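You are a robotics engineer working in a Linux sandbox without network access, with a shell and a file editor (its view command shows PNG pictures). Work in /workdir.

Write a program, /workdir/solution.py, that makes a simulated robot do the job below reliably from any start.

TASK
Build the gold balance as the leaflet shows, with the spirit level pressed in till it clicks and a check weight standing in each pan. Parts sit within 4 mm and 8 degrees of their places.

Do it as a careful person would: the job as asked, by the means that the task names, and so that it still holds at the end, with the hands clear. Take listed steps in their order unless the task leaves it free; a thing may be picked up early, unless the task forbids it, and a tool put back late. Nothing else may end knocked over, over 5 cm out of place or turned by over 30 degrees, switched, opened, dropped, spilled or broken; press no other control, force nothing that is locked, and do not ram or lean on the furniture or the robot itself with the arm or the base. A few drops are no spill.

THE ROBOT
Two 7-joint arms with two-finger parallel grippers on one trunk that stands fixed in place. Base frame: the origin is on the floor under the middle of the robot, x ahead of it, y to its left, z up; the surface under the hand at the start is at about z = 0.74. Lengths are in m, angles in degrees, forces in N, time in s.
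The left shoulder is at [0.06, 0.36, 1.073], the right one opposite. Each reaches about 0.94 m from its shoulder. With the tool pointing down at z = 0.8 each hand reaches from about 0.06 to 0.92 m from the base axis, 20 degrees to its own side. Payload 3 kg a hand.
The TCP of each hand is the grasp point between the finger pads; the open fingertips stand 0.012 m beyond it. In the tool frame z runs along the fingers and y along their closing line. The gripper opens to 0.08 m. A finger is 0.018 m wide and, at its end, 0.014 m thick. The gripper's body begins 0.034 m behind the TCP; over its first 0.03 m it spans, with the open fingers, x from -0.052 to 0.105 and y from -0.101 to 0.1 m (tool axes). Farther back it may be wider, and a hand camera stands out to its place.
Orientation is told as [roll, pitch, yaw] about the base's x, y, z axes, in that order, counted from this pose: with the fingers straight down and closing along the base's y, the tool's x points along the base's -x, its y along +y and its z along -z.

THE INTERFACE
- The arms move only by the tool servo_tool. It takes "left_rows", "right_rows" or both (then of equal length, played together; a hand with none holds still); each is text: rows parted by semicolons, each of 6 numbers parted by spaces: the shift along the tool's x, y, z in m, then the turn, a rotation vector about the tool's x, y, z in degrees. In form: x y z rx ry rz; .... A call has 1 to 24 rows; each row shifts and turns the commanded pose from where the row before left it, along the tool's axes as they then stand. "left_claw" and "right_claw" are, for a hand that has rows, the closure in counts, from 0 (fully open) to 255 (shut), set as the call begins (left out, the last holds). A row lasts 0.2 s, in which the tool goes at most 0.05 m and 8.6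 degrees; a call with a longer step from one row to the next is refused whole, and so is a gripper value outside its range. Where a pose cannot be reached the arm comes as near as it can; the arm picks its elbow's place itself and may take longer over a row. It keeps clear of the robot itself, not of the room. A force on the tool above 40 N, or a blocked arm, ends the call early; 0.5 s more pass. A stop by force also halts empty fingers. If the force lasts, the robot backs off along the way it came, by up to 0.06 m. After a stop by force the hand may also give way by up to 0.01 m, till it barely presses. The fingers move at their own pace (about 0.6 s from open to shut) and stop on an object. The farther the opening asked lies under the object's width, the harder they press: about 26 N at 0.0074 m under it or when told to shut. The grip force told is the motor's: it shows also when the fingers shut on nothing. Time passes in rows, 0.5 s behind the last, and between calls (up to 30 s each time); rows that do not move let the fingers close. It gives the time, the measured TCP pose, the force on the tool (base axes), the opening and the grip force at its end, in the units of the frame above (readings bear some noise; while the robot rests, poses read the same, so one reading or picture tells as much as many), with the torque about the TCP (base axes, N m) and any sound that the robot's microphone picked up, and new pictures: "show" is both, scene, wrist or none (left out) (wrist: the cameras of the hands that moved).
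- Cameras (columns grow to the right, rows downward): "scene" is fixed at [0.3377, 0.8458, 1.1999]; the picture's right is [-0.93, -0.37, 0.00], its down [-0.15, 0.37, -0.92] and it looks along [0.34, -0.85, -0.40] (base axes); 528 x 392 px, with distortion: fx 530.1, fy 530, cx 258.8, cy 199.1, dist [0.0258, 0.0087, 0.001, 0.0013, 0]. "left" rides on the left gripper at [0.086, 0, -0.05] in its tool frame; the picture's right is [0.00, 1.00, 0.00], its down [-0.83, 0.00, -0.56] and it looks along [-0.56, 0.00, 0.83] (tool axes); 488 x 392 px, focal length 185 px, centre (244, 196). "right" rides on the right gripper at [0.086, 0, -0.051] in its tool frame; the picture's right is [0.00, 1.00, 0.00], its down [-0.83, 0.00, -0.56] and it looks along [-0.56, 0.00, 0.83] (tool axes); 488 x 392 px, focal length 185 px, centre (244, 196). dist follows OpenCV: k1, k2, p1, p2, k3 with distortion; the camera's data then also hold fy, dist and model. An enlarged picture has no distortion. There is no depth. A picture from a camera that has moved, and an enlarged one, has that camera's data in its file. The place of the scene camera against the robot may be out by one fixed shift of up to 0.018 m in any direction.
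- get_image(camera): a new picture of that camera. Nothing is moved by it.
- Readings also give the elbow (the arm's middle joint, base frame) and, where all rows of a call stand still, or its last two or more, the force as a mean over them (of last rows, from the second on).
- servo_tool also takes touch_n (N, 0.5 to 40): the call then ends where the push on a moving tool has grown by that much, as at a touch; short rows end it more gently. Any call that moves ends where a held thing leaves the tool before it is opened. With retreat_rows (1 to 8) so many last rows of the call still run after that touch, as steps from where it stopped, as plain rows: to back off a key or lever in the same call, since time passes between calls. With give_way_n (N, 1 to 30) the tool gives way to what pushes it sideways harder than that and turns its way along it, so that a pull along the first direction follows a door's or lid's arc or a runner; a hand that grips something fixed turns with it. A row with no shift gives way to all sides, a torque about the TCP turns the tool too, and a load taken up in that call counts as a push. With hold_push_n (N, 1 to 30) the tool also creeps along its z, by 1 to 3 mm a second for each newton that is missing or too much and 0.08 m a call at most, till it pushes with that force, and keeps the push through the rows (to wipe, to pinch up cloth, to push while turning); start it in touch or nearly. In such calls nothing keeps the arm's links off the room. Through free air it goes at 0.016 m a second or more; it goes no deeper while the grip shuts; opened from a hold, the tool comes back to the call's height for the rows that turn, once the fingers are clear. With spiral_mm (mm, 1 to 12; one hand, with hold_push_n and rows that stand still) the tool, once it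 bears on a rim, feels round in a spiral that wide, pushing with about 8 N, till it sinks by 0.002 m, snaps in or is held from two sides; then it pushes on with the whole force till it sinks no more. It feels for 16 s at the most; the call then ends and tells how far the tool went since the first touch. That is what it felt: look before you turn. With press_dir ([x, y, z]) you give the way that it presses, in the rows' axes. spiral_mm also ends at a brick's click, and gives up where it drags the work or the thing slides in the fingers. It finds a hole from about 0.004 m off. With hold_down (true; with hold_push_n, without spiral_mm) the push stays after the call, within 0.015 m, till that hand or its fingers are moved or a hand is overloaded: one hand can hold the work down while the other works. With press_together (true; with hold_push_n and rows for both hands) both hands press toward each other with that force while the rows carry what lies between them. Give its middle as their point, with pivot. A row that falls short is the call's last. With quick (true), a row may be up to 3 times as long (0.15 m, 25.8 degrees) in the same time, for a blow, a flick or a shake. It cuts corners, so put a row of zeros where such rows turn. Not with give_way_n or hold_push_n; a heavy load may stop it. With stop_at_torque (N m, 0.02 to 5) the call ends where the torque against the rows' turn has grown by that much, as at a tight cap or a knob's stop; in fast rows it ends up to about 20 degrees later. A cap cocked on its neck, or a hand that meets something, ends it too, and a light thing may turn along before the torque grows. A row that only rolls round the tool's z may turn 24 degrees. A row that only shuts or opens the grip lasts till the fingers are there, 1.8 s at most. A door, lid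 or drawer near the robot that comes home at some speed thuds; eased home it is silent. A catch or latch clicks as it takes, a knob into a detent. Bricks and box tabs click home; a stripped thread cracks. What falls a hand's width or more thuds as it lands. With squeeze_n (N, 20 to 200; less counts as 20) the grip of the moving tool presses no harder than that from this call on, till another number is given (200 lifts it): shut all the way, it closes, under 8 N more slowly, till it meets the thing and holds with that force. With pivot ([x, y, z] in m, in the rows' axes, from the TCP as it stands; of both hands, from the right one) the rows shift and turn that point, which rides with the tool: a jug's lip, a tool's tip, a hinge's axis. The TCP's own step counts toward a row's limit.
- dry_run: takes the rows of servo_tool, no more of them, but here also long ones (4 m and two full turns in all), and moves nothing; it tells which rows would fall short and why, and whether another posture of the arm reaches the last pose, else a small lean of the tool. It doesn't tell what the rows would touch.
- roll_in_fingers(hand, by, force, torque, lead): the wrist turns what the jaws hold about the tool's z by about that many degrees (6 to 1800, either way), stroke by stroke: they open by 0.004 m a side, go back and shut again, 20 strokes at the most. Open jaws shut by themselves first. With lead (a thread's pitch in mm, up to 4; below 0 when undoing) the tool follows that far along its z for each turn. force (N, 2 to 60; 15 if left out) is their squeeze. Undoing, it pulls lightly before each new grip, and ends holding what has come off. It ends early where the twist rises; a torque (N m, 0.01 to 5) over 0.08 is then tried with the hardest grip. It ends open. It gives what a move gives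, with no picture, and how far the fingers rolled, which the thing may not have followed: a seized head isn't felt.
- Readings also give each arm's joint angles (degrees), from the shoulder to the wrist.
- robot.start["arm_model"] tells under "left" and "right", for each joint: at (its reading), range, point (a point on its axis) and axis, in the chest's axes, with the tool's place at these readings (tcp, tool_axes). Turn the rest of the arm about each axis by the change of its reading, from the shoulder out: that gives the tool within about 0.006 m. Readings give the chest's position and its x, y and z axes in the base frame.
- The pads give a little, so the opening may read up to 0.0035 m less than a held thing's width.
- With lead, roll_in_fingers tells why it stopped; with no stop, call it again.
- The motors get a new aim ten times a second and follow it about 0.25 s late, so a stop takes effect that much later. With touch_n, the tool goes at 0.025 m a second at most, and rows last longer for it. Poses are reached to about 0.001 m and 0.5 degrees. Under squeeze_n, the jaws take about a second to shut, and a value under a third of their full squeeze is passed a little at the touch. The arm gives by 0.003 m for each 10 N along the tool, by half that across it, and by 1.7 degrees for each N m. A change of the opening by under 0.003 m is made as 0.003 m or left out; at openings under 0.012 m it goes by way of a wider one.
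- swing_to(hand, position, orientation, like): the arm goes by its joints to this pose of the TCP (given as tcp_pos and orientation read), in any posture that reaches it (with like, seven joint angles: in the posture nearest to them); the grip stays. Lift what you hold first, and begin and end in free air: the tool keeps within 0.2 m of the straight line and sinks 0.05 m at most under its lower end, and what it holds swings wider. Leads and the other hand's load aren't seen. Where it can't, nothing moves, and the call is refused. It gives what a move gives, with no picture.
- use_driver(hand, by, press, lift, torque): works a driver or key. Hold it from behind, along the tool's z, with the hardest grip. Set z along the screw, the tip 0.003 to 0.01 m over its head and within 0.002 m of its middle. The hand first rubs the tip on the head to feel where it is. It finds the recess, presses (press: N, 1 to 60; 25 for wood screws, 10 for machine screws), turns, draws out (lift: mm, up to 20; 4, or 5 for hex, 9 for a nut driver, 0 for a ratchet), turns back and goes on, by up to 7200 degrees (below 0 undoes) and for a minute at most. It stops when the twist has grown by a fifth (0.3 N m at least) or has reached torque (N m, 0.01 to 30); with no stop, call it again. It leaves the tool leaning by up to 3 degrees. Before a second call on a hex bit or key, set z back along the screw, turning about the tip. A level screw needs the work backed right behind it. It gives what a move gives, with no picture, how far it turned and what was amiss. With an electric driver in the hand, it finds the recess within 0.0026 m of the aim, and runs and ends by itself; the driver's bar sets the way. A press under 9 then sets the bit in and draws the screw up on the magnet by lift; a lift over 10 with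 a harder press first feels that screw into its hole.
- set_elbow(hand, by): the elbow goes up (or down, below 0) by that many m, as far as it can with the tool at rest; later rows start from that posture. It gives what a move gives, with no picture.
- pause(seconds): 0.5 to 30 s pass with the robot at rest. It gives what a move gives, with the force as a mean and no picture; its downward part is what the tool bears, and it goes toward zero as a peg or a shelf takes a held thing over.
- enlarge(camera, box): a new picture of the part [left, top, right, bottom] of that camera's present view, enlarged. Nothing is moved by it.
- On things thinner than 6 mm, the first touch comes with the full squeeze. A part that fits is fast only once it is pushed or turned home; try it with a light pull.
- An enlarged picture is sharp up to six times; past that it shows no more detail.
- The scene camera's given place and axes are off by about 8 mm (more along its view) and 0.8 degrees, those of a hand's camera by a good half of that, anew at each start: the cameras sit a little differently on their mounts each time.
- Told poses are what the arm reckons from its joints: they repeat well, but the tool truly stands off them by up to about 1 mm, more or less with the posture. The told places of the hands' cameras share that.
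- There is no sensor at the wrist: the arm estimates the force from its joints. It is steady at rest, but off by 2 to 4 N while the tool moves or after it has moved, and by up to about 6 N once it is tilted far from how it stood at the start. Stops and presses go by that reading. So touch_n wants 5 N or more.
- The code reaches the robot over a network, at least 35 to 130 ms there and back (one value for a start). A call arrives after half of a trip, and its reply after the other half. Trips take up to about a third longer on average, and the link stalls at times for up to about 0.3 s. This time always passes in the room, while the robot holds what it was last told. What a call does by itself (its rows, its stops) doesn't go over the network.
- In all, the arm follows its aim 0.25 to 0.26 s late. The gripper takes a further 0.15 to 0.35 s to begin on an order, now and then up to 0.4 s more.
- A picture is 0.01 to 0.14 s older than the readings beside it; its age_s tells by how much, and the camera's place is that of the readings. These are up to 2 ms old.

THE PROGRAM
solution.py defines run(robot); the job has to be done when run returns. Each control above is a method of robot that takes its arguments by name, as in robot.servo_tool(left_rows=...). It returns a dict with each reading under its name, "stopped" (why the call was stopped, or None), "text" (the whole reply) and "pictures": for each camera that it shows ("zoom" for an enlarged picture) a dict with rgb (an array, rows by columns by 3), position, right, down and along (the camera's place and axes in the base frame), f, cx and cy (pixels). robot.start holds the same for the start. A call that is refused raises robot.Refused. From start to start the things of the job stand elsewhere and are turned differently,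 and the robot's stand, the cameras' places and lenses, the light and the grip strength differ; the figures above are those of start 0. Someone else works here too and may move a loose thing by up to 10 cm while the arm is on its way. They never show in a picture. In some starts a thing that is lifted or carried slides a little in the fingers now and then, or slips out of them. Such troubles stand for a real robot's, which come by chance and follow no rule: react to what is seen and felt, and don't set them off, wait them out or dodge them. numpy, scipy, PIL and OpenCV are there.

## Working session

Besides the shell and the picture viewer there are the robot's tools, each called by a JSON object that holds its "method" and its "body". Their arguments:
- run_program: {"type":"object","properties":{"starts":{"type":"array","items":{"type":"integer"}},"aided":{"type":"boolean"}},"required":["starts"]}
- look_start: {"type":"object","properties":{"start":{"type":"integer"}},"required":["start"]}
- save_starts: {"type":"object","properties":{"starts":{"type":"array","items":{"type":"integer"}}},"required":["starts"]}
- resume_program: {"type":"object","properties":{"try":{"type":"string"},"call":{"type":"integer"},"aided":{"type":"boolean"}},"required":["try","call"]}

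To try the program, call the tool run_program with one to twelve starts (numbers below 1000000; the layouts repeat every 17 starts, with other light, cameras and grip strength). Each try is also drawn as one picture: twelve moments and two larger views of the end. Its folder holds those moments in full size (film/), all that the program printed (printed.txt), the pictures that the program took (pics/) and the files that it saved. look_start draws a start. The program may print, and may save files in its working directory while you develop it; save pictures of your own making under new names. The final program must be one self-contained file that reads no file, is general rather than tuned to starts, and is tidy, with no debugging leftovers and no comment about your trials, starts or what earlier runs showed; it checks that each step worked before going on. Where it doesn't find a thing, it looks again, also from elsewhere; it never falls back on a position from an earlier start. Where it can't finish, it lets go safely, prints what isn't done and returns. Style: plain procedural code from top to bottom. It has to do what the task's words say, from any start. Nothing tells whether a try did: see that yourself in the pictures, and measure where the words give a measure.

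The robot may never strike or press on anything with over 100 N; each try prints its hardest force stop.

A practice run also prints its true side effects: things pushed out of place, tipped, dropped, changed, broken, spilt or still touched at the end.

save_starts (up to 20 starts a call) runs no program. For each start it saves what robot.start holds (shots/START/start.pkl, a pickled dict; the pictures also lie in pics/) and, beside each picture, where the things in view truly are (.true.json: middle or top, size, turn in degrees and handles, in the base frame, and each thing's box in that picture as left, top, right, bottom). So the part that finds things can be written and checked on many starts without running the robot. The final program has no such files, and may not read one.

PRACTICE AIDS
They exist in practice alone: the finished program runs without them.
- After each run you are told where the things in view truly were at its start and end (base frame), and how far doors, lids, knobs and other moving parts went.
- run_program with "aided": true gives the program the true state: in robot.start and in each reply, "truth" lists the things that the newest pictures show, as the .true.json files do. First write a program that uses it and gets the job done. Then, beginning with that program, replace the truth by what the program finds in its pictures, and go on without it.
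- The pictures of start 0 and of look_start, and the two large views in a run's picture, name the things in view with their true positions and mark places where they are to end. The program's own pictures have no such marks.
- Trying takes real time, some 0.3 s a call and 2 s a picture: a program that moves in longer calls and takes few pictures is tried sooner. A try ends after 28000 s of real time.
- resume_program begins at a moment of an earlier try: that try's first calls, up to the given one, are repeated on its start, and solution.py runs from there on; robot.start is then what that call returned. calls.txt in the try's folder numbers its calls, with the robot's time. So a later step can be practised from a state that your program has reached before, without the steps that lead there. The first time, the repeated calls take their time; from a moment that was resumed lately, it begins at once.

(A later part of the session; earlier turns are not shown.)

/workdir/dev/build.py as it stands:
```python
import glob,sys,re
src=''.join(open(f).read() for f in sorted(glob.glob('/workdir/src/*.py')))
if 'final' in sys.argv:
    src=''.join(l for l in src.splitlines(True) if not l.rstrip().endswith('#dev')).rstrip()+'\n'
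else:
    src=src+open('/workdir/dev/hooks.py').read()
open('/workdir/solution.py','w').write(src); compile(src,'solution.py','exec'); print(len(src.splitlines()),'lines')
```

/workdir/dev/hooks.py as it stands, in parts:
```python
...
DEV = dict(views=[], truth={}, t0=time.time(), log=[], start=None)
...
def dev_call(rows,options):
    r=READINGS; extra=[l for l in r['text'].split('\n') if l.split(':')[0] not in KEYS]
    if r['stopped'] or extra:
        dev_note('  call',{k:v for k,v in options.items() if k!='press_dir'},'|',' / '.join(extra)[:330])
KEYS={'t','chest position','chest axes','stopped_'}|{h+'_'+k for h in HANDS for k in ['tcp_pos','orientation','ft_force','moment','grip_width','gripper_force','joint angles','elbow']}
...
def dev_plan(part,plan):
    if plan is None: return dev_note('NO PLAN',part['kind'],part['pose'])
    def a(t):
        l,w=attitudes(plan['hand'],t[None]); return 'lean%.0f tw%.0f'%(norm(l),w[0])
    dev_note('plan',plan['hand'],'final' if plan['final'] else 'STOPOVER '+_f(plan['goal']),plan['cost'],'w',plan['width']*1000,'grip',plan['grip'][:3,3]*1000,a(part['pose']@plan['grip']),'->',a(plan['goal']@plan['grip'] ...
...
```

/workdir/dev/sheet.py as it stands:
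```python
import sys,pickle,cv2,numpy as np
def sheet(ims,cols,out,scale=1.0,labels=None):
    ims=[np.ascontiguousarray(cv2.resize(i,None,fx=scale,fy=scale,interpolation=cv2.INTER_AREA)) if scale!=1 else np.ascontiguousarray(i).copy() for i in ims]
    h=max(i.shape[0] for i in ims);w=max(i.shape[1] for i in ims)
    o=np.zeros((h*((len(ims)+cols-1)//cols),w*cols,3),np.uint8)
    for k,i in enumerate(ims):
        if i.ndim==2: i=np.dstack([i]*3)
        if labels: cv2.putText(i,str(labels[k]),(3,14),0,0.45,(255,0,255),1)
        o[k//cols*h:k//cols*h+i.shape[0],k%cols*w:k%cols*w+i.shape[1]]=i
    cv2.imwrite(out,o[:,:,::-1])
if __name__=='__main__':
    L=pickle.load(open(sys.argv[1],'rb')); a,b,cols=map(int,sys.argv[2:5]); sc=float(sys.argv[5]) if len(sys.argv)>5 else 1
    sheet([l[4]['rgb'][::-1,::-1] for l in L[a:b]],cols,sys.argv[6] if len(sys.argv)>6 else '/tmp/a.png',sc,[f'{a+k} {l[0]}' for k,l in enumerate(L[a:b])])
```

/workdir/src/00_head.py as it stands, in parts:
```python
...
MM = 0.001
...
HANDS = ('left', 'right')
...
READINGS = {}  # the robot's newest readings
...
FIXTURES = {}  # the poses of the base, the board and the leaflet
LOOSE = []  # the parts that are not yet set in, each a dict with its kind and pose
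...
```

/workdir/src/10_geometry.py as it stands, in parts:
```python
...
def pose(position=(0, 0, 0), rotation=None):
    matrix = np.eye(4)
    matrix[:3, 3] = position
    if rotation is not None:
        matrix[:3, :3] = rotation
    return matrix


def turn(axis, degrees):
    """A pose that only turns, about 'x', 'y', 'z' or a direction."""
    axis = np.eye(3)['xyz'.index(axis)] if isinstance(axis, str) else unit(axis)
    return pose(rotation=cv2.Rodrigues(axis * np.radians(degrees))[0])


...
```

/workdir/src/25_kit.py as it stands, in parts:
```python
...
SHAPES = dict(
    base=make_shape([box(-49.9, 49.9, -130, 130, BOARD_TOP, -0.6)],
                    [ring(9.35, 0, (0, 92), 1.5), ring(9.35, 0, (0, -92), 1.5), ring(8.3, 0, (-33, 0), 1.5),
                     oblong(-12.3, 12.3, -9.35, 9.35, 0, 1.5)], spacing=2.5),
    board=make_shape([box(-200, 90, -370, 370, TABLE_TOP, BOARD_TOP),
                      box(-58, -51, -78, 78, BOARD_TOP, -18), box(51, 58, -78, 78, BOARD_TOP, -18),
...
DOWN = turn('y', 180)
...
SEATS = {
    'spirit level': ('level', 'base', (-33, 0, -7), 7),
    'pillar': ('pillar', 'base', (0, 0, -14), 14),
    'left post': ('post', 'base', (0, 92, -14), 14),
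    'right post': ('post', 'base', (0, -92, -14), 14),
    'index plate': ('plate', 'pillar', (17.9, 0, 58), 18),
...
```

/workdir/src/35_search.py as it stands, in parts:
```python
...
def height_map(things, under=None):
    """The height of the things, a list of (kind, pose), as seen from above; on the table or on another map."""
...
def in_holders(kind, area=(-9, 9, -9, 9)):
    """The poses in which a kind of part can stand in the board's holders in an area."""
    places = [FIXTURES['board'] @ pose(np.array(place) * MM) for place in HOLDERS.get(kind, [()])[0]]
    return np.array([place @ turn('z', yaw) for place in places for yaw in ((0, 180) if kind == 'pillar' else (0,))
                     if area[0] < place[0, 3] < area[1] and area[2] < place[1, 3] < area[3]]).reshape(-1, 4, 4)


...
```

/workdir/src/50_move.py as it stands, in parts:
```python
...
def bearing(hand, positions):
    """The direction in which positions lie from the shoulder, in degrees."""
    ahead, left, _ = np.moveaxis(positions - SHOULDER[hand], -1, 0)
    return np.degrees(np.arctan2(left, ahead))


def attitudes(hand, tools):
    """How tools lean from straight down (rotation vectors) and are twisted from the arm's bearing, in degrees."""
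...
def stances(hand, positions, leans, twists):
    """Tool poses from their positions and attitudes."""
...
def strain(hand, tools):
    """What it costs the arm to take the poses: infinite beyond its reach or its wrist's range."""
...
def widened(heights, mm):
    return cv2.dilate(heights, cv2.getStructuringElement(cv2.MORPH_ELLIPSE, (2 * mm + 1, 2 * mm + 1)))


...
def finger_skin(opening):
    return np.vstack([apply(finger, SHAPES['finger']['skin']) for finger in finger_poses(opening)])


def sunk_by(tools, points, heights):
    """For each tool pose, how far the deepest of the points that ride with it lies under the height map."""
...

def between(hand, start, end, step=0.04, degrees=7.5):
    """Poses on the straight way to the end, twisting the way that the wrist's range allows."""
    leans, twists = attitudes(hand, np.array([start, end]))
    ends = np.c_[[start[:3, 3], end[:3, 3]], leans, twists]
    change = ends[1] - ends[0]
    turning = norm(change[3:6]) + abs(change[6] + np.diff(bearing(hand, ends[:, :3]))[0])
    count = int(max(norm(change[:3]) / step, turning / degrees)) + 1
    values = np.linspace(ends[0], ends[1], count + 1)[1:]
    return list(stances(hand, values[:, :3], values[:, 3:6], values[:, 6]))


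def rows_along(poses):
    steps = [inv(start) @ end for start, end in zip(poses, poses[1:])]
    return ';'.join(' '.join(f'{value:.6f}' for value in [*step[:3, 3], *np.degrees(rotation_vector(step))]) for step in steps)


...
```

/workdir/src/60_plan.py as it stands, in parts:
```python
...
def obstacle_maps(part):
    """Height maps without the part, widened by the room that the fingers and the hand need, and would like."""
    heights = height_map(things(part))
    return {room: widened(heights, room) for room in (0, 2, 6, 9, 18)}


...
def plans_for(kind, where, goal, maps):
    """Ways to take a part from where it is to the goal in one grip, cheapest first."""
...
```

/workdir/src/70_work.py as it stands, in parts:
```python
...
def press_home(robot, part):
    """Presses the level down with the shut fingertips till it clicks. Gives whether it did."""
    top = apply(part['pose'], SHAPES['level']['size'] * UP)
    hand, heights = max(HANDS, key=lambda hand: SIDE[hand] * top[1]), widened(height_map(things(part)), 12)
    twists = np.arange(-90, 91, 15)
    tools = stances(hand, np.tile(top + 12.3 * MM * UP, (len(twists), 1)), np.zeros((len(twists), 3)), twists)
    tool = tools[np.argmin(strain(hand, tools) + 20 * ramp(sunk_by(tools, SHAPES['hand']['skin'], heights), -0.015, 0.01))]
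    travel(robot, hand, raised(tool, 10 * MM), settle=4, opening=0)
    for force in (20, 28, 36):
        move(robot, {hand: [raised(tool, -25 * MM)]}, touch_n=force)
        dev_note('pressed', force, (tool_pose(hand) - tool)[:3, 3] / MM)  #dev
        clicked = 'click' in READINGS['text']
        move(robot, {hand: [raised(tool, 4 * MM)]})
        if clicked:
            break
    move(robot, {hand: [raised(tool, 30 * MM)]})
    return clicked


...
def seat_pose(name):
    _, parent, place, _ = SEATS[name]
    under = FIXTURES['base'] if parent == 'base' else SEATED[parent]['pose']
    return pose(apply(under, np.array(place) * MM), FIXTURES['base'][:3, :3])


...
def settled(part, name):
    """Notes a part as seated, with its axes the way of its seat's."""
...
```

View /tmp/x.png

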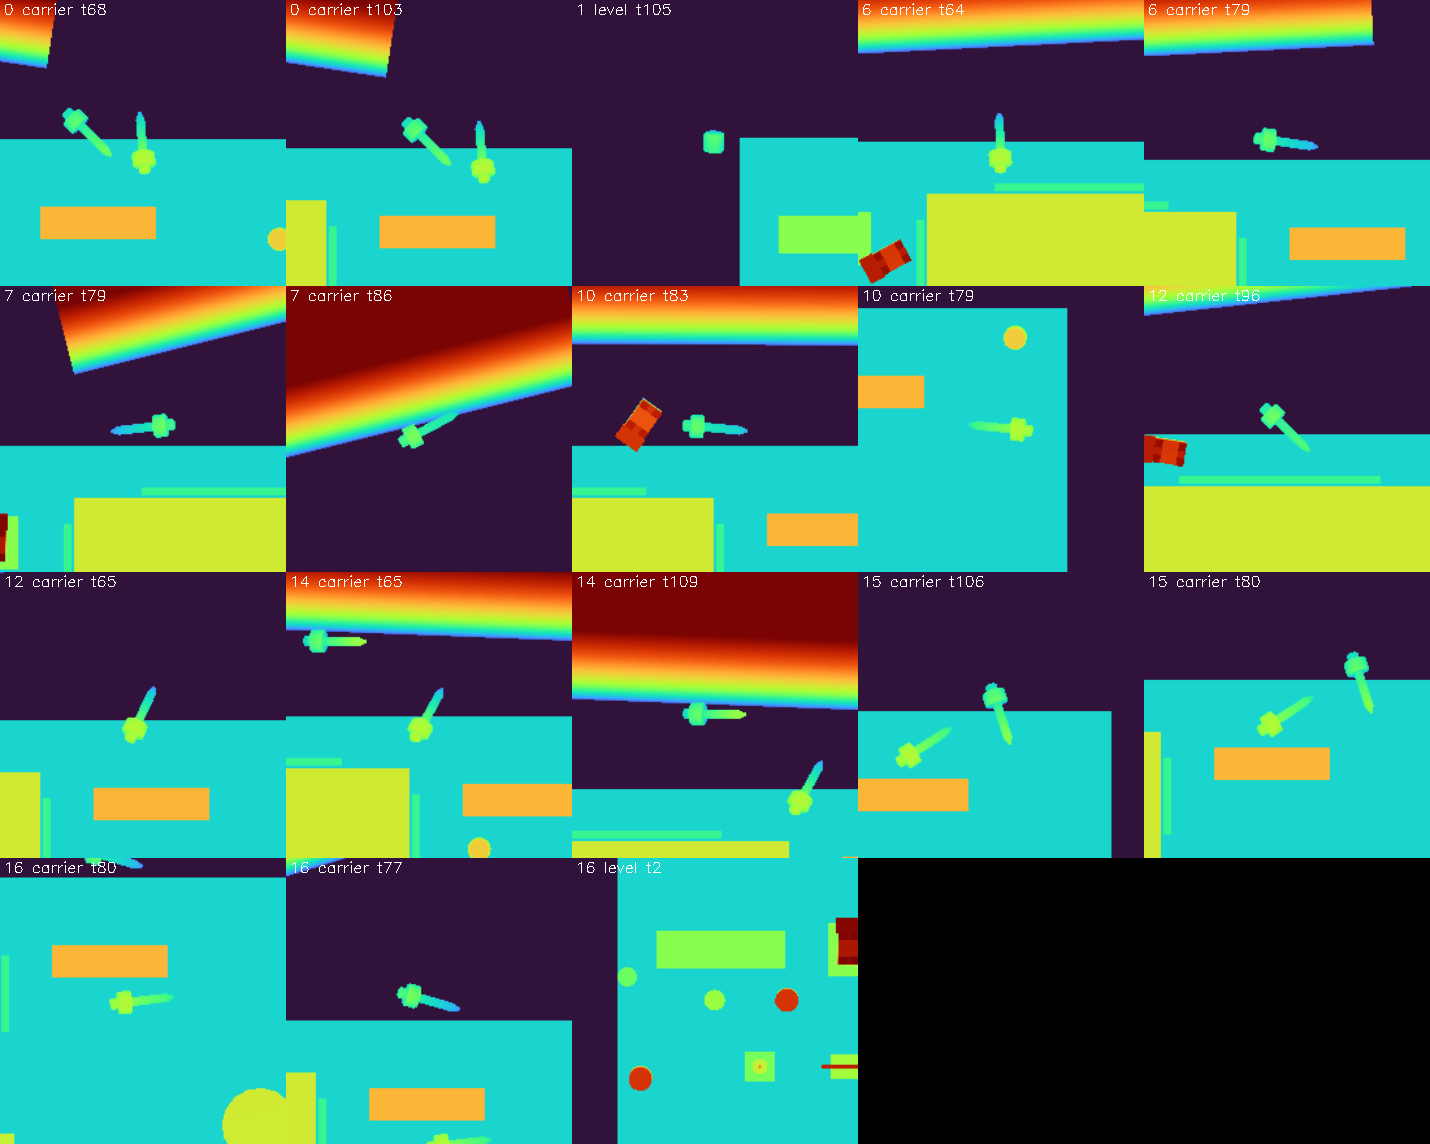

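```bash
cd /workdir && cat > dev/t16.py <<'E'
exec(open('/workdir/dev/load.py').read())
s=2
F,Lo=pickle.load(open(f'/workdir/dev/cache_{s}.pkl','rb')); FIXTURES.update(F); LOOSE[:]=[]
for name in list(SEATS)[:9]:
    part=dict(kind=SEATS[name][0],pose=seat_pose(name)); settled(part,name)
part=dict(kind='carrier',pose=in_holders('carrier')[0]); LOOSE.append(part)
maps=obstacle_maps(part)
for place in [part['pose'],seat_pose('left carrier')]:
    own=widened(height_map([('carrier',place)]),9)
    for yaw in (0,45,90,-45,-90):
        T=(place@turn('z',yaw)@pose((0,0,48*MM))@DOWN)[None]
        print(yaw,sunk_by(T,finger_skin(0.018),maps[2])*1000,sunk_by(T,finger_skin(0.028),maps[2])*1000,sunk_by(T,SHAPES['hand']['skin'],maps[9])*1000,sunk_by(T,SHAPES['hand']['skin'],own)*1000,[strain(h,T) for h in HANDS])
for p in plans_for('carrier',part['pose'],seat_pose('left carrier'),maps)[:3]: dev_plan(part,dict(p,final=1))
for p in plans_for('carrier',part['pose'],seat_pose('right carrier'),maps)[:3]: dev_plan(part,dict(p,final=1))
print('\n'.join(DEV['log']))
E
python dev/t16.py
```

```text
0 [-2.] [-2.] [7.4] [-32.] [array([inf]), array([0.79])]
45 [-2.] [-2.] [-48.] [-32.] [array([inf]), array([0.83])]
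90 [-2.] [-2.] [-48.] [-32.] [array([inf]), array([0.98])]
-45 [-2.] [-2.] [-48.] [-32.] [array([inf]), array([0.94])]
-90 [-2.] [-2.] [-1.33] [-32.] [array([inf]), array([2.94])]
0 [-2.] [-2.] [-0.4] [-32.] [array([0.05]), array([inf])]
45 [-2.] [-2.] [-38.] [-32.] [array([0.2]), array([inf])]
90 [-2.] [-71.] [-9.13] [-32.] [array([0.35]), array([inf])]
-45 [-2.] [-2.] [-38.] [-32.] [array([0.1]), array([inf])]
-90 [-2.] [-71.] [-48.] [-32.] [array([0.25]), array([inf])]
plan right final 9.4 w 18.0 grip [-1.50 -1.50 50.3] lean45 tw28 -> lean45 tw-36
plan right final 9.5 w 18.0 grip [-0.81 -1.96 50.3] lean45 tw50 -> lean45 tw-36
plan right final 9.6 w 18.0 grip [-0.00 -2.12 50.3] lean45 tw73 -> lean45 tw-36
plan right final 2.37 w 18.0 grip [-0.28 -0.28 48.6] lean7 tw28 -> lean7 tw-2
plan right final 2.43 w 18.0 grip [-0.36 0.15 48.6] lean7 tw-40 -> lean7 tw-2
plan right final 2.51 w 18.0 grip [-0.28 -0.28 48.6] lean7 tw28 -> lean7 tw20
```

```bash
cd /workdir && python dev/build.py
```

```text
1542 lines
```

{"method": "run_program", "body": {"starts": [3,13], "aided": true}}

```text
start 3: the program ran to its end; ended at 195 s after 103 calls; force stops 1, the hardest at 47 N; side effects: none; picture: runs/009_start3/film.png
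truly, at the start (base frame, m): balance pillar middle [0.796, -0.082, 0.783], turned -9.0 degrees; gold balance beam middle [0.505, -0.319, 0.76], turned 1.0 degrees; index plate middle [0.602, 0.152, 0.787], turned -90.0 degrees; red pointer middle [0.603, 0.222, 0.777], turned -90.0 degrees; guide post middle [0.745, 0.376, 0.749], turned 177.0 degrees; trim collar middle [0.725, 0.268, 0.754], turned 43.0 degrees; pan carrier middle [0.774, -0.244, 0.765], turned 47.0 degrees; brass pan middle [0.627, -0.422, 0.755], turned 1.0 degrees; check weight middle [0.51, -0.089, 0.764], turned -131.0 degrees; guide post middle [0.486, 0.067, 0.783], turned 118.0 degrees; trim collar middle [0.499, -0.026, 0.754], turned 93.0 degrees; pan carrier middle [0.776, -0.2, 0.765], turned 9.0 degrees; brass pan middle [0.703, -0.38, 0.761], turned 12.0 degrees; check weight middle [0.469, -0.102, 0.755], turned -86.0 degrees; spirit level middle [0.532, 0.202, 0.756], turned 135.0 degrees; balance job board middle [0.623, -0.038, 0.763], turned -90.0 degrees
truly, at the end (base frame, m): balance pillar middle [0.796, -0.082, 0.783], turned -9.0 degrees; gold balance beam middle [0.505, -0.319, 0.76], turned 1.0 degrees; index plate middle [0.602, 0.152, 0.787], turned -90.0 degrees; red pointer middle [0.603, 0.222, 0.777], turned -90.0 degrees; guide post middle [0.745, 0.376, 0.749], turned 177.0 degrees; trim collar middle [0.725, 0.268, 0.754], turned 43.0 degrees; pan carrier middle [0.774, -0.244, 0.765], turned 47.0 degrees; brass pan middle [0.627, -0.422, 0.755], turned 1.0 degrees; check weight middle [0.51, -0.089, 0.764], turned -131.0 degrees; guide post middle [0.486, 0.067, 0.783], turned 118.0 degrees; trim collar middle [0.499, -0.026, 0.754], turned 93.0 degrees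; pan carrier middle [0.776, -0.2, 0.765], turned 9.0 degrees; brass pan middle [0.703, -0.38, 0.761], turned 12.0 degrees; check weight middle [0.469, -0.102, 0.755], turned -86.0 degrees; spirit level middle [0.645, -0.038, 0.775], turned 111.0 degrees
            ~~~~~~~~~~~~~~~~^^^^^^^^^^^^^^^^^^^
           ~~~~~~~~~~~~^^
Refused: row 2 steps farther than a row can; nothing moved

start 13: the program ran to its end; ended at 195 s after 102 calls; force stops 1, the hardest at 42 N; side effects: none; picture: runs/009_start13/film.png
truly, at the start (base frame, m): balance pillar middle [0.686, 0.142, 0.792], turned 166.0 degrees; gold balance beam middle [0.468, 0.057, 0.76], turned -113.0 degrees; index plate middle [0.552, 0.152, 0.787], turned -90.0 degrees; red pointer middle [0.553, 0.222, 0.777], turned -90.0 degrees; guide post middle [0.7, 0.327, 0.783], turned -128.0 degrees; trim collar middle [0.671, 0.282, 0.754], turned -138.0 degrees; pan carrier middle [0.707, -0.197, 0.755], turned -112.0 degrees; brass pan middle [0.495, -0.38, 0.761], turned 15.0 degrees; check weight middle [0.465, -0.148, 0.764], turned -133.0 degrees; guide post middle [0.509, 0.289, 0.783], turned 137.0 degrees; trim collar middle [0.45, 0.33, 0.754], turned 96.0 degrees; pan carrier middle [0.701, -0.299, 0.756], turned 38.0 degrees; brass pan middle [0.578, -0.305, 0.761], turned -81.0 degrees; check weight middle [0.554, -0.04, 0.764], turned -179.0 degrees; spirit level middle [0.615, 0.316, 0.756], turned -156.0 degrees; balance base middle [0.628, -0.038, 0.761], turned -90.0 degrees
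truly, at the end (base frame, m): balance pillar middle [0.686, 0.142, 0.792], turned 166.0 degrees; gold balance beam middle [0.468, 0.057, 0.76], turned -113.0 degrees; index plate middle [0.552, 0.152, 0.787], turned -90.0 degrees; red pointer middle [0.553, 0.222, 0.777], turned -90.0 degrees; guide post middle [0.7, 0.327, 0.783], turned -128.0 degrees; trim collar middle [0.671, 0.282, 0.754], turned -138.0 degrees; pan carrier middle [0.707, -0.197, 0.755], turned -112.0 degrees; brass pan middle [0.495, -0.38, 0.761], turned 15.0 degrees; check weight middle [0.465, -0.148, 0.764], turned -133.0 degrees; guide post middle [0.509, 0.289, 0.783], turned 137.0 degrees; trim collar middle [0.45, 0.33, 0.754], turned 96.0 degrees; pan carrier middle [0.701, -0.299, 0.756], turned 38.0 degrees; brass pan middle [0.578, -0.305, 0.761], turned -81.0 degrees; check weight middle [0.554, -0.04, 0.764], turned -179.0 degrees; spirit level middle [0.595, -0.038, 0.775], turned 168.0 degrees
            ~~~~~~~~~~~~~~~~^^^^^^^^^^^^^^^^^^^
           ~~~~~~~~~~~~^^
Refused: row 2 steps farther than a row can; nothing moved
```

```bash
cd /workdir; cat runs/009_start3/log.txt | cut -c1-420; echo; cat runs/009_start13/log.txt | cut -c1-420 | head -40; tail -8 runs/009_start3/calls.txt | cut -c1-400
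```

```text
  call {'left_claw': 0, 'right_claw': 0} | left joints allow a turn about the tool's z of: [260.0, -170.0] / right joints allow a turn about the tool's z of: [170.0, -260.0]
  call {} | left_mean force: [0.49, 2.68, 2.07] / right_mean force: [-1.02, 0.59, 0.3] / left joints allow a turn about the tool's z of: [200.0, -130.0] / right joints allow a turn about the tool's z of: [80.0, -240.0]
  call {} | left_mean force: [-0.41, 0.28, 1.0] / right_mean force: [-0.49, 1.07, 0.38] / left joints allow a turn about the tool's z of: [220.0, -120.0] / right joints allow a turn about the tool's z of: [100.0, -230.0]
  call {} | left_mean force: [-0.51, 0.38, 1.93] / right_mean force: [-1.37, 0.36, 0.61] / left joints allow a turn about the tool's z of: [230.0, -100.0] / right joints allow a turn about the tool's z of: [120.0, -220.0]
  call {} | left_mean force: [-0.63, 1.59, 2.59] / right_mean force: [-1.52, -0.01, -0.07] / left joints allow a turn about the tool's z of: [240.0, -80.0] / right joints allow a turn about the tool's z of: [130.0, -200.0]
  call {} | left_mean force: [-0.69, 0.79, 1.59] / right_mean force: [-0.96, 1.04, 0.93] / left joints allow a turn about the tool's z of: [260.0, -90.0] / right joints allow a turn about the tool's z of: [130.0, -200.0]
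  call {} | left_mean force: [0.83, 1.71, 1.5] / right_mean force: [-1.27, 0.73, -0.38] / left joints allow a turn about the tool's z of: [230.0, -100.0] / right joints allow a turn about the tool's z of: [120.0, -210.0]
  call {} | left_mean force: [-0.14, 2.32, 0.96] / right_mean force: [-0.81, 0.68, 1.87] / left joints allow a turn about the tool's z of: [210.0, -120.0] / right joints allow a turn about the tool's z of: [100.0, -230.0]
  call {} | left_mean force: [-0.02, 1.72, 1.17] / right_mean force: [-0.44, 0.2, 1.01] / left joints allow a turn about the tool's z of: [200.0, -130.0] / right joints allow a turn about the tool's z of: [90.0, -260.0]
  call {} | left_mean force: [0.49, 1.12, 1.37] / right_mean force: [-0.31, -0.35, 0.92] / left joints allow a turn about the tool's z of: [220.0, -140.0] / right joints allow a turn about the tool's z of: [100.0, -250.0]
  call {} | left_mean force: [0.21, 2.48, 1.71] / right_mean force: [-0.16, 0.35, 1.13] / left joints allow a turn about the tool's z of: [230.0, -130.0] / right joints allow a turn about the tool's z of: [110.0, -240.0]
  call {} | left_mean force: [-0.94, 0.2, 0.98] / right_mean force: [-1.45, 0.95, 0.45] / left joints allow a turn about the tool's z of: [240.0, -120.0] / right joints allow a turn about the tool's z of: [130.0, -230.0]
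  call {} | left_mean force: [-0.25, 1.58, 1.16] / right_mean force: [-0.67, 0.02, 0.42] / left joints allow a turn about the tool's z of: [250.0, -100.0] / right joints allow a turn about the tool's z of: [140.0, -220.0]
  call {} | right joints allow a turn about the tool's z of: [170.0, -260.0]
  call {} | left_mean force: [-0.71, 0.4, 3.05] / right_mean force: [-0.76, -0.36, -0.12] / left joints allow a turn about the tool's z of: [170.0, -220.0]
  call {} | left_mean force: [-0.3, 2.23, 1.17] / right_mean force: [-0.78, -0.1, 0.13] / left joints allow a turn about the tool's z of: [160.0, -210.0]
  call {} | left_mean force: [-1.38, 1.56, 1.45] / right_mean force: [-0.71, -0.4, 0.24] / left joints allow a turn about the tool's z of: [220.0, -140.0]
  call {} | left_mean force: [-0.04, 2.39, 1.54] / right_mean force: [-0.59, 0.51, -0.06] / left joints allow a turn about the tool's z of: [250.0, -160.0]
  call {} | left_mean force: [-0.08, 0.4, 1.37] / right_mean force: [-1.02, 0.53, 0.57] / left joints allow a turn about the tool's z of: [240.0, -130.0]
  call {} | left_mean force: [-0.18, 0.11, 2.74] / right_mean force: [-0.74, 0.99, -0.18] / left joints allow a turn about the tool's z of: [320.0, -50.0]
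  call {} | left_mean force: [0.65, 1.21, 0.88] / right_mean force: [-0.83, 0.99, -0.39] / left joints allow a turn about the tool's z of: [230.0, -140.0]
calib left 0.77 0.00 0.77 <[1.88 -1.19 3.1] [0.26 0.50 -0.27]> <[679.0 -37.6 774.5] [-0.00 -0.00 0.61]> 8
  call {} | left joints allow a turn about the tool's z of: [260.0, -170.0]
  call {} | left_mean force: [-1.13, 0.89, 1.4] / right_mean force: [-1.08, 0.87, 1.39] / right joints allow a turn about the tool's z of: [80.0, -320.0]
  call {} | left_mean force: [-0.88, 0.77, 1.38] / right_mean force: [-0.94, 0.42, 2.24] / right joints allow a turn about the tool's z of: [70.0, -310.0]
  call {} | left_mean force: [-0.86, 0.49, 1.63] / right_mean force: [-1.3, -0.36, 1.24] / right joints allow a turn about the tool's z of: [100.0, -250.0]
  call {} | left_mean force: [-0.63, 1.62, 1.67] / right_mean force: [-0.79, 0.14, 1.15] / right joints allow a turn about the tool's z of: [160.0, -260.0]
  call {} | left_mean force: [-1.11, 1.08, 2.26] / right_mean force: [-0.51, 0.61, 0.39] / right joints allow a turn about the tool's z of: [140.0, -230.0]
  call {} | left_mean force: [-1.73, 1.05, 2.74] / right_mean force: [-1.82, 0.84, 0.62] / right joints allow a turn about the tool's z of: [230.0, -160.0]
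  call {} | left_mean force: [-1.19, 0.78, 2.79] / right_mean force: [-1.23, 0.19, -0.06] / right joints allow a turn about the tool's z of: [150.0, -240.0]
calib right 0.77 0.00 0.73 <[-2.15 0.42 2.85] [0.31 0.46 -0.08]> <[679.1 -36.9 772.2] [0.01 0.00 -0.02]> 9
found@38 pan46(628,-422,t22) pan42(704,-380,t11) bea20(506,-319,t0) poi51(604,223,t0) pla15(604,153,t0) pil25(798,-82,t1) pos23(745,376,t90) pos27(488,67,t1) lev29(532,203,t12) col40(500,-25,t2) col26(724,269,t7) car29(776,-243,t1) car25(778,-199,t1) wei26(511,-88,t6) wei18(470,-102,t1)
STEP spirit level 93.3
  call {} | right joints allow a turn about the tool's z of: [170.0, -260.0]
  call {'left_claw': 0} | left_mean force: [0.31, 0.61, 1.06] / right_mean force: [-0.02, 0.7, 1.1] / left joints allow a turn about the tool's z of: [190.0, -220.0]
  call {'left_claw': 0} | left_mean force: [-0.26, 1.11, 1.26] / right_mean force: [0.11, 0.74, 1.06] / left joints allow a turn about the tool's z of: [250.0, -160.0]
  call {'left_claw': 0} | left_mean force: [-0.56, 1.01, 1.65] / right_mean force: [-0.04, 0.82, 1.35] / left joints allow a turn about the tool's z of: [310.0, -100.0]
located@38 left level level 0.89 [532.7 202.6 757.1] err[0.72 0.64 1.11] tilt 0/0
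off seat spirit level 265.5 -16.5 0.47
plan left final 2.25 w 16.0 grip [-0.02 0.01 19.9] lean0 tw8 -> lean0 tw-2
  call {'left_claw': 172} | left_mean force: [0.85, 0.08, 2.04] / right_mean force: [-0.15, 0.64, 1.09] / left joints allow a turn about the tool's z of: [260.0, -150.0]
pregrasp level 0.75 [-0.03 0.40 -0.03]
  call {'touch_n': 8} | left_mean force: [-1.08, 0.84, 2.19] / right_mean force: [-0.13, 0.62, 1.05] / left joints allow a turn about the tool's z of: [260.0, -150.0]
  call {'left_claw': 255} | left_mean force: [-1.24, 0.9, 2.31] / right_mean force: [-0.15, 0.65, 1.02] / left joints allow a turn about the tool's z of: [260.0, -150.0]
grasped 0.01 0.02 [-0.11 0.22 -0.13] [0.13 -0.04 0.26]
  call {} | left_mean force: [0.61, 1.02, 2.77] / right_mean force: [-0.88, 0.26, 1.24] / left joints allow a turn about the tool's z of: [230.0, -140.0]
inhand@42 0.80 [0.03 0.15 -0.57 -0.06] slid 0.84 [1.18 0.17 -1.45 -1.23] prior err[0.41 0.30 0.78] tilt 0/1 fit err[0.47 0.44 1.35] tilt 0/1
parent base 0.77 [-0.08 -0.33 0.00] [0.00 -0.01 0.02]
  call {'touch_n': 8} | left_mean force: [-0.57, 1.42, 1.25] / right_mean force: [-0.98, 0.28, 1.27] / left joints allow a turn about the tool's z of: [230.0, -140.0]
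  call {'touch_n': 6} | left joints allow a turn about the tool's z of: [230.0, -140.0] / stopped in row 2 (left hand): the force on the tool changed by as much as was asked; the commanded pose now lies on the row's line, as far along as the tool got
lowered [0.08 -0.24 -0.00] [-0.30 -0.18 3.5] [0.10 1.10 1.50]
  call {'hold_push_n': 9, 'spiral_mm': 4} | left_mean force: [0.0, 0.99, 8.79] / right_mean force: [-1.14, 0.29, 1.31] / left joints allow a turn about the tool's z of: [230.0, -140.0] / the left tool went since the first touch: [-0.0007, 0.0009, 0.0002] / stopped in row 2 (left hand): it sank and bears again, or is held from two sides; the commanded pose is now the measu
spiral [-1.00 0.62 3.6] [1.50 -1.00 1.00]
  call {'left_claw': 172} | left_mean force: [1.05, -0.74, 0.76] / right_mean force: [-1.2, 0.23, 1.19] / left joints allow a turn about the tool's z of: [230.0, -140.0]
  call {} | left joints allow a turn about the tool's z of: [230.0, -140.0]
  call {'left_claw': 0} | left_mean force: [0.92, 0.02, 1.48] / right_mean force: [-1.07, 0.6, 1.1] / left joints allow a turn about the tool's z of: [170.0, -200.0]
  call {'left_claw': 0} | left_mean force: [0.65, 0.34, 2.85] / right_mean force: [-0.91, 0.67, 0.98] / left joints allow a turn about the tool's z of: [230.0, -140.0]
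  call {'left_claw': 0} | left_mean force: [1.24, 2.0, 2.59] / right_mean force: [-0.82, 0.56, 0.68] / left joints allow a turn about the tool's z of: [290.0, -80.0]
located@43 left level level 0.97 [645.5 -37.1 777.2] err[0.48 0.89 1.23] tilt 0/0
off seat spirit level 0.69 3.6 0.36
  call {} | left joints allow a turn about the tool's z of: [260.0, -170.0]
  call {'right_claw': 255} | left_mean force: [-0.55, -0.39, 1.48] / right_mean force: [-0.79, 0.44, 0.92] / right joints allow a turn about the tool's z of: [150.0, -240.0]
  call {'touch_n': 20} | right joints allow a turn about the tool's z of: [150.0, -240.0] / heard: snap / stopped in row 1 (right hand): the force on the tool changed by as much as was asked; the commanded pose now lies on the row's line, as far along as the tool got
pressed 20 [0.07 0.67 -0.37]
  call {} | right joints allow a turn about the tool's z of: [150.0, -240.0]
  call {'touch_n': 28} | right joints allow a turn about the tool's z of: [150.0, -240.0] / stopped in row 1 (right hand): the force on the tool changed by as much as was asked; the commanded pose now lies on the row's line, as far along as the tool got
pressed 28 [0.27 -0.13 -0.37]
  call {} | right joints allow a turn about the tool's z of: [150.0, -240.0]
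  call {'touch_n': 36} | right joints allow a turn about the tool's z of: [150.0, -240.0] / stops so far: 1, the hardest at 47 N / stopped in row 1 (right hand): the force on the tool passed its limit at 47 N (the readings are from after the stop); the commanded pose is now the measured one
pressed 36 [0.67 0.57 -0.47]
  call {} | right joints allow a turn about the tool's z of: [150.0, -240.0] / stops so far: 1, the hardest at 47 N
  call {} | right joints allow a turn about the tool's z of: [150.0, -240.0] / stops so far: 1, the hardest at 47 N
  call {} | right joints allow a turn about the tool's z of: [170.0, -260.0] / stops so far: 1, the hardest at 47 N
Traceback (most recent call last):
  File "solution.py", line 1538, in run
    try: _run(robot)
         ~~~~^^^^^^^
  File "solution.py", line 1489, in run
    if not set_in(robot, name):
           ~~~~~~^^^^^^^^^^^^^
  File "solution.py", line 1440, in set_in
    if part is None or not locate(robot, part):
                           ~~~~~~^^^^^^^^^^^^^
  File "solution.py", line 1297, in locate
    views = look_at(robot, *guess, (-60, 0, 60), part.get('hand'))
  File "solution.py", line 1047, in look_at
    travel(robot, hand, tool, opening=0.08)
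    ~~~~~~^^^^^^^^^^^^^^^^^^^^^^^^^^^^^^^^^
  File "solution.py", line 1002, in travel
    stopped = move(robot, {hand: route_to(hand, AIM[hand], goal, load, hold)}, settle, opening)
  File "solution.py", line 960, in move
    READINGS.update(robot.servo_tool(**rows, **options))
                    ~~~~~~~~~~~~~~~~^^^^^^^^^^^^^^^^^^^
Refused: row 2 steps farther than a row can; nothing moved

END 194.9 real 254.5 cpu 45.5

  call {'left_claw': 0, 'right_claw': 0} | left joints allow a turn about the tool's z of: [260.0, -170.0] / right joints allow a turn about the tool's z of: [170.0, -260.0]
  call {} | left_mean force: [0.28, 0.25, 0.65] / right_mean force: [-1.04, -0.26, -0.23] / left joints allow a turn about the tool's z of: [200.0, -130.0] / right joints allow a turn about the tool's z of: [80.0, -240.0]
  call {} | left_mean force: [0.2, -0.33, 1.07] / right_mean force: [-1.13, -0.39, 0.0] / left joints allow a turn about the tool's z of: [220.0, -120.0] / right joints allow a turn about the tool's z of: [100.0, -230.0]
  call {} | left_mean force: [1.06, -0.87, 0.67] / right_mean force: [-1.08, -0.9, 0.02] / left joints allow a turn about the tool's z of: [230.0, -100.0] / right joints allow a turn about the tool's z of: [120.0, -220.0]
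  call {} | left_mean force: [0.17, -0.86, 0.41] / right_mean force: [-0.53, -1.08, 0.56] / left joints allow a turn about the tool's z of: [240.0, -80.0] / right joints allow a turn about the tool's z of: [130.0, -200.0]
  call {} | left_mean force: [1.94, -0.48, -0.13] / right_mean force: [0.12, -0.46, -0.23] / left joints allow a turn about the tool's z of: [260.0, -90.0] / right joints allow a turn about the tool's z of: [130.0, -200.0]
  call {} | left_mean force: [-0.14, -0.15, 0.71] / right_mean force: [0.0, -0.3, 0.06] / left joints allow a turn about the tool's z of: [230.0, -100.0] / right joints allow a turn about the tool's z of: [120.0, -210.0]
  call {} | left_mean force: [1.23, -0.33, 0.7] / right_mean force: [-0.7, -1.01, 1.26] / left joints allow a turn about the tool's z of: [210.0, -120.0] / right joints allow a turn about the tool's z of: [110.0, -230.0]
  call {} | left_mean force: [0.37, -0.54, -0.01] / right_mean force: [-0.28, -0.01, -0.01] / left joints allow a turn about the tool's z of: [200.0, -130.0] / right joints allow a turn about the tool's z of: [100.0, -260.0]
  call {} | left_mean force: [0.94, -0.31, 0.43] / right_mean force: [0.05, -0.45, -0.94] / left joints allow a turn about the tool's z of: [220.0, -140.0] / right joints allow a turn about the tool's z of: [100.0, -250.0]
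  call {} | left_mean force: [-0.66, -0.88, 1.18] / right_mean force: [0.47, -1.34, -0.02] / left joints allow a turn about the tool's z of: [230.0, -130.0] / right joints allow a turn about the tool's z of: [110.0, -240.0]
  call {} | left_mean force: [0.8, -0.29, 0.36] / right_mean force: [0.12, -0.14, -0.49] / left joints allow a turn about the tool's z of: [240.0, -110.0] / right joints allow a turn about the tool's z of: [130.0, -230.0]
  call {} | left_mean force: [0.36, -0.96, 0.43] / right_mean force: [0.46, 0.32, 0.41] / left joints allow a turn about the tool's z of: [250.0, -100.0] / right joints allow a turn about the tool's z of: [140.0, -220.0]
  call {} | right joints allow a turn about the tool's z of: [170.0, -260.0]
  call {} | left_mean force: [-0.16, -0.63, 1.31] / right_mean force: [-1.51, -0.95, -0.02] / left joints allow a turn about the tool's z of: [180.0, -230.0]
  call {} | left_mean force: [0.22, -0.43, 0.46] / right_mean force: [-0.6, -0.41, 0.8] / left joints allow a turn about the tool's z of: [160.0, -220.0]
  call {} | left_mean force: [0.85, -0.18, 0.77] / right_mean force: [0.07, -0.06, 0.36] / left joints allow a turn about the tool's z of: [230.0, -140.0]
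  call {} | left_mean force: [0.48, -0.06, 0.39] / right_mean force: [-1.59, -0.93, -0.26] / left joints allow a turn about the tool's z of: [260.0, -160.0]
  call {} | left_mean force: [0.71, 0.07, 1.01] / right_mean force: [-0.83, -0.32, -0.18] / left joints allow a turn about the tool's z of: [240.0, -140.0]
  call {} | left_mean force: [0.08, -0.37, 1.59] / right_mean force: [-0.97, -1.5, -0.45] / left joints allow a turn about the tool's z of: [320.0, -60.0]
  call {} | left_mean force: [0.81, -0.25, 0.63] / right_mean force: [-0.95, -1.13, -0.01] / left joints allow a turn about the tool's z of: [240.0, -150.0]
calib left 0.77 0.00 0.70 <[-4.9 -1.47 6.6] [-0.32 -0.23 0.06]> <[627.5 -37.5 773.1] [-0.00 0.00 -0.00]> 10
  call {} | left joints allow a turn about the tool's z of: [260.0, -170.0]
  call {} | left_mean force: [1.37, -1.28, 0.72] / right_mean force: [-0.81, -0.06, -0.81] / right joints allow a turn about the tool's z of: [90.0, -320.0]
  call {} | left_mean force: [1.38, -0.61, 0.97] / right_mean force: [-1.32, -2.09, -0.44] / right joints allow a turn about the tool's z of: [80.0, -320.0]
  call {} | left_mean force: [1.85, -0.43, 0.82] / right_mean force: [-1.26, 0.86, 0.77] / right joints allow a turn about the tool's z of: [100.0, -250.0]
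  call {} | left_mean force: [1.16, -0.72, 0.78] / right_mean force: [1.77, -1.19, -0.53] / right joints allow a turn about the tool's z of: [170.0, -260.0]
  call {} | left_mean force: [0.61, 0.19, 0.31] / right_mean force: [-1.21, -1.92, -0.22] / right joints allow a turn about the tool's z of: [140.0, -240.0]
  call {} | left_mean force: [0.19, -1.09, 0.36] / right_mean force: [-1.25, -1.03, -0.82] / right joints allow a turn about the tool's z of: [240.0, -160.0]
  call {} | left_mean force: [0.83, -0.5, -0.38] / right_mean force: [-2.56, -0.38, -0.91] / right joints allow a turn about the tool's z of: [150.0, -240.0]
calib right 0.77 0.00 0.70 <[-0.38 -1.51 2.66] [-0.48 0.59 -0.09]> <[628.4 -37.4 772.5] [0.00 -0.00 0.00]> 11
found@38 pan46(578,-304,t1) pan36(494,-380,t9) bea23(468,58,t2) poi71(553,222,t0) pla16(553,152,t0) pil33(686,143,t1) pos39(701,327,t1) pos39(510,290,t1) lev40(615,316,t1) col35(671,282,t1) col35(451,331,t6) car21(701,-299,t79) car23(708,-196,t78) wei30(465,-148,t5) wei24(554,-39,t1)
STEP spirit level 97.1
  call {} | right joints allow a turn about the tool's z of: [170.0, -260.0]
  call {'left_claw': 0} | left_mean force: [0.5, 0.22, 0.1] / right_mean force: [-2.26, -0.92, -0.08] / left joints allow a turn about the tool's z of: [310.0, -100.0]
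  call {'left_claw': 0} | left_mean force: [0.28, 0.0, -0.17] / right_mean force: [-2.33, -0.73, -0.11] / left joints allow a turn about the tool's z of: [250.0, -160.0]
  call {'left_claw': 0} | left_mean force: [0.53, 0.61, 0.7] / right_mean force: [-2.71, -0.79, -0.45] / left joints allow a turn about the tool's z of: [190.0, -220.0]
located@38 left level level 0.85 [615.2 316.5 756.2] err[0.15 0.54 0.19] tilt 0/0
off seat spirit level 354.6 -16.9 0.48
plan left final 2.26 w 16.0 grip [-0.03 -0.00 19.9] lean0 tw-4 -> lean0 tw-7
95 184.7 s servo_tool
96 185.4 s servo_tool
97 187.0 s servo_tool
98 187.7 s servo_tool
99 189.4 s servo_tool
100 190.1 s servo_tool
101 190.9 s servo_tool
102 194.9 s servo_tool
```

```bash
cd /workdir && python - <<'E'
p='dev/hooks.py'; s=open(p).read()
s=s.replace("if l.split(':')[0] not in KEYS]","if l.split(':')[0] not in KEYS and 'mean force' not in l and 'joints allow' not in l and 'stops so far' not in l]")
s=s.replace("' / '.join(extra)[:330])","' / '.join(extra).replace('the force on the tool changed by as much as was asked','touch').split('; the commanded')[0].replace('stopped in row','row')[:260])")
open(p,'w').write(s)
p='src/50_move.py'; s=open(p).read()
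old=s[s.index("def between"):s.index("def rows_along")]
new='''def between(hand, start, end, step=0.04, degrees=7.5):
    """Poses on the straight way to the end, twisting the way that the wrist's range allows."""
    positions = np.array([start[:3, 3], end[:3, 3]])
    leans, twists = attitudes(hand, np.array([start, end]))
    ends = np.c_[positions, leans, twists + bearing(hand, positions)]
    change = ends[1] - ends[0]
    count = int(max(norm(change[:3]) / step, (norm(change[3:6]) + abs(change[6])) / degrees)) + 1
    values = np.linspace(ends[0], ends[1], count + 1)[1:]
    return list(stances(hand, values[:, :3], values[:, 3:6], values[:, 6] - bearing(hand, values[:, :3])))


'''
s=s.replace(old,new); open(p,'w').write(s)
p='src/70_work.py'; s=open(p).read()
s=s.replace("for force in (20, 28, 36):","for force in (20, 27):").replace("clicked = 'click' in READINGS['text']","clicked = 'snap' in READINGS['text'] or 'click' in READINGS['text']")
open(p,'w').write(s)
p='src/25_kit.py'; s=open(p).read()
s=s.replace("('level', 'base', (-33, 0, -7), 7)","('level', 'base', (-33, 0, -4.5), 4.5)")
open(p,'w').write(s)
E
grep -v "joints allow.*\]$" runs/009_start13/log.txt | sed 's/left joints allow[^/]*\///; s/right joints allow[^/]*\///' | cut -c1-250 | sed -n 5,25p; python dev/build.py
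```

```text
located@38 left level level 0.85 [615.2 316.5 756.2] err[0.15 0.54 0.19] tilt 0/0
off seat spirit level 354.6 -16.9 0.48
plan left final 2.26 w 16.0 grip [-0.03 -0.00 19.9] lean0 tw-4 -> lean0 tw-7
pregrasp level 0.72 [0.01 0.06 0.06]
grasped 0.01 0.02 [0.08 0.22 -0.02] [-0.08 -0.10 -0.19]
inhand@42 0.73 [0.50 0.65 -0.28 -0.37] slid 0.75 [1.51 0.63 -0.97 -1.06] prior err[-0.42 -0.30 -0.85] tilt 0/1 fit err[-0.34 0.52 -0.57] tilt 1/1
parent base 0.72 [-0.18 0.00 -0.00] [-0.00 0.00 0.03]
  call {'touch_n': 6} |  stopped in row 3 (left hand): the force on the tool changed by as much as was asked; the commanded pose now lies on the row's line, as far along as the tool got
lowered [-0.12 -0.23 -0.00] [0.25 -0.10 2.40] [-0.20 0.60 0.90]
located@43 left level level 0.92 [595.4 -37.7 776.0] err[0.39 0.32 -0.03] tilt 0/0
off seat spirit level 0.48 2.85 0.11
  call {'touch_n': 20} |  heard: snap / stopped in row 1 (right hand): the force on the tool changed by as much as was asked; the commanded pose now lies on the row's line, as far along as the tool got
pressed 20 [0.25 0.76 -0.50]
  call {'touch_n': 28} |  stopped in row 1 (right hand): the force on the tool changed by as much as was asked; the commanded pose now lies on the row's line, as far along as the tool got
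pressed 28 [-0.05 -0.74 -1.00]
  call {'touch_n': 36} |  stops so far: 1, the hardest at 42 N / stopped in row 1 (right hand): the force on the tool passed its limit at 42 N (the readings are from after the stop); the commanded pose is now the measured one
pressed 36 [1.05 1.16 -1.10]
  call {} |  stops so far: 1, the hardest at 42 N
  call {} |  stops so far: 1, the hardest at 42 N
  call {} |  stops so far: 1, the hardest at 42 N
Traceback (most recent call last):
1542 lines
```

{"method": "run_program", "body": {"starts": [3,13], "aided": true}}

```text
start 3: the program ran to its end; ended at 395 s after 196 calls; force stops 0; side effects: none; picture: runs/010_start3/film.png
truly, at the start (base frame, m): balance pillar middle [0.796, -0.082, 0.783], turned -9.0 degrees; gold balance beam middle [0.505, -0.319, 0.76], turned 1.0 degrees; index plate middle [0.602, 0.152, 0.787], turned -90.0 degrees; red pointer middle [0.603, 0.222, 0.777], turned -90.0 degrees; guide post middle [0.745, 0.376, 0.749], turned 177.0 degrees; trim collar middle [0.725, 0.268, 0.754], turned 43.0 degrees; pan carrier middle [0.774, -0.244, 0.765], turned 47.0 degrees; brass pan middle [0.627, -0.422, 0.755], turned 1.0 degrees; check weight middle [0.51, -0.089, 0.764], turned -131.0 degrees; guide post middle [0.486, 0.067, 0.783], turned 118.0 degrees; trim collar middle [0.499, -0.026, 0.754], turned 93.0 degrees; pan carrier middle [0.776, -0.2, 0.765], turned 9.0 degrees; brass pan middle [0.703, -0.38, 0.761], turned 12.0 degrees; check weight middle [0.469, -0.102, 0.755], turned -86.0 degrees; spirit level middle [0.532, 0.202, 0.756], turned 135.0 degrees; balance job board middle [0.623, -0.038, 0.763], turned -90.0 degrees
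truly, at the end (base frame, m): balance pillar middle [0.822, -0.09, 0.783], turned -1.0 degrees; gold balance beam middle [0.538, -0.512, 0.76], turned -2.0 degrees; index plate middle [0.651, -0.048, 0.787], turned -91.0 degrees; red pointer middle [0.65, 0.022, 0.777], turned -92.0 degrees; guide post middle [0.745, 0.376, 0.749], turned 177.0 degrees; trim collar middle [0.773, 0.068, 0.754], turned 41.0 degrees; pan carrier middle [0.822, -0.266, 0.747], turned 148.0 degrees; brass pan middle [0.656, -0.618, 0.756], turned -6.0 degrees; check weight middle [0.549, -0.285, 0.764], turned -133.0 degrees; guide post middle [0.53, -0.129, 0.783], turned 116.0 degrees; trim collar middle [0.54, -0.222, 0.754], turned 92.0 degrees; pan carrier middle [0.825, -0.241, 0.747], turned 150.0 degrees; brass pan middle [0.735, -0.581, 0.761], turned 10.0 degrees; check weight middle [0.469, -0.102, 0.755], turned -86.0 degrees; spirit level middle [0.641, -0.002, 0.756], turned -93.0 degrees; balance job board middle [0.664, -0.238, 0.763], turned -91.0 degrees
Not set in: spirit level, pillar, left post, right post, index plate, beam, left collar, right collar, pointer, left carrier, right carrier, left pan, right pan, left weight, right weight.

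start 13: the program ran to its end; ended at 998 s after 491 calls; force stops 0; side effects: none; picture: runs/010_start13/film.png
truly, at the start (base frame, m): balance pillar middle [0.686, 0.142, 0.792], turned 166.0 degrees; gold balance beam middle [0.468, 0.057, 0.76], turned -113.0 degrees; index plate middle [0.552, 0.152, 0.787], turned -90.0 degrees; red pointer middle [0.553, 0.222, 0.777], turned -90.0 degrees; guide post middle [0.7, 0.327, 0.783], turned -128.0 degrees; trim collar middle [0.671, 0.282, 0.754], turned -138.0 degrees; pan carrier middle [0.707, -0.197, 0.755], turned -112.0 degrees; brass pan middle [0.495, -0.38, 0.761], turned 15.0 degrees; check weight middle [0.465, -0.148, 0.764], turned -133.0 degrees; guide post middle [0.509, 0.289, 0.783], turned 137.0 degrees; trim collar middle [0.45, 0.33, 0.754], turned 96.0 degrees; pan carrier middle [0.701, -0.299, 0.756], turned 38.0 degrees; brass pan middle [0.578, -0.305, 0.761], turned -81.0 degrees; check weight middle [0.554, -0.04, 0.764], turned -179.0 degrees; spirit level middle [0.615, 0.316, 0.756], turned -156.0 degrees; balance base middle [0.628, -0.038, 0.761], turned -90.0 degrees
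truly, at the end (base frame, m): balance pillar middle [0.634, -0.038, 0.801], turned -90.0 degrees; gold balance beam middle [0.628, -0.038, 0.838], turned -90.0 degrees; index plate middle [0.649, -0.038, 0.856], turned -90.0 degrees; red pointer middle [0.628, -0.038, 0.858], turned -67.0 degrees; guide post middle [0.628, 0.054, 0.793], turned -152.0 degrees; trim collar middle [0.628, 0.008, 0.846], turned -171.0 degrees; pan carrier middle [0.628, 0.055, 0.832], turned -100.0 degrees; brass pan middle [0.629, -0.129, 0.863], turned 30.0 degrees; check weight middle [0.629, -0.128, 0.877], turned -156.0 degrees; guide post middle [0.628, -0.13, 0.793], turned 111.0 degrees; trim collar middle [0.628, -0.083, 0.846], turned 145.0 degrees; pan carrier middle [0.629, -0.129, 0.832], turned 149.0 degrees; brass pan middle [0.628, 0.055, 0.863], turned -36.0 degrees; check weight middle [0.627, 0.055, 0.877], turned -159.0 degrees; spirit level middle [0.595, -0.038, 0.775], turned -156.0 degrees
The balance is built.
```

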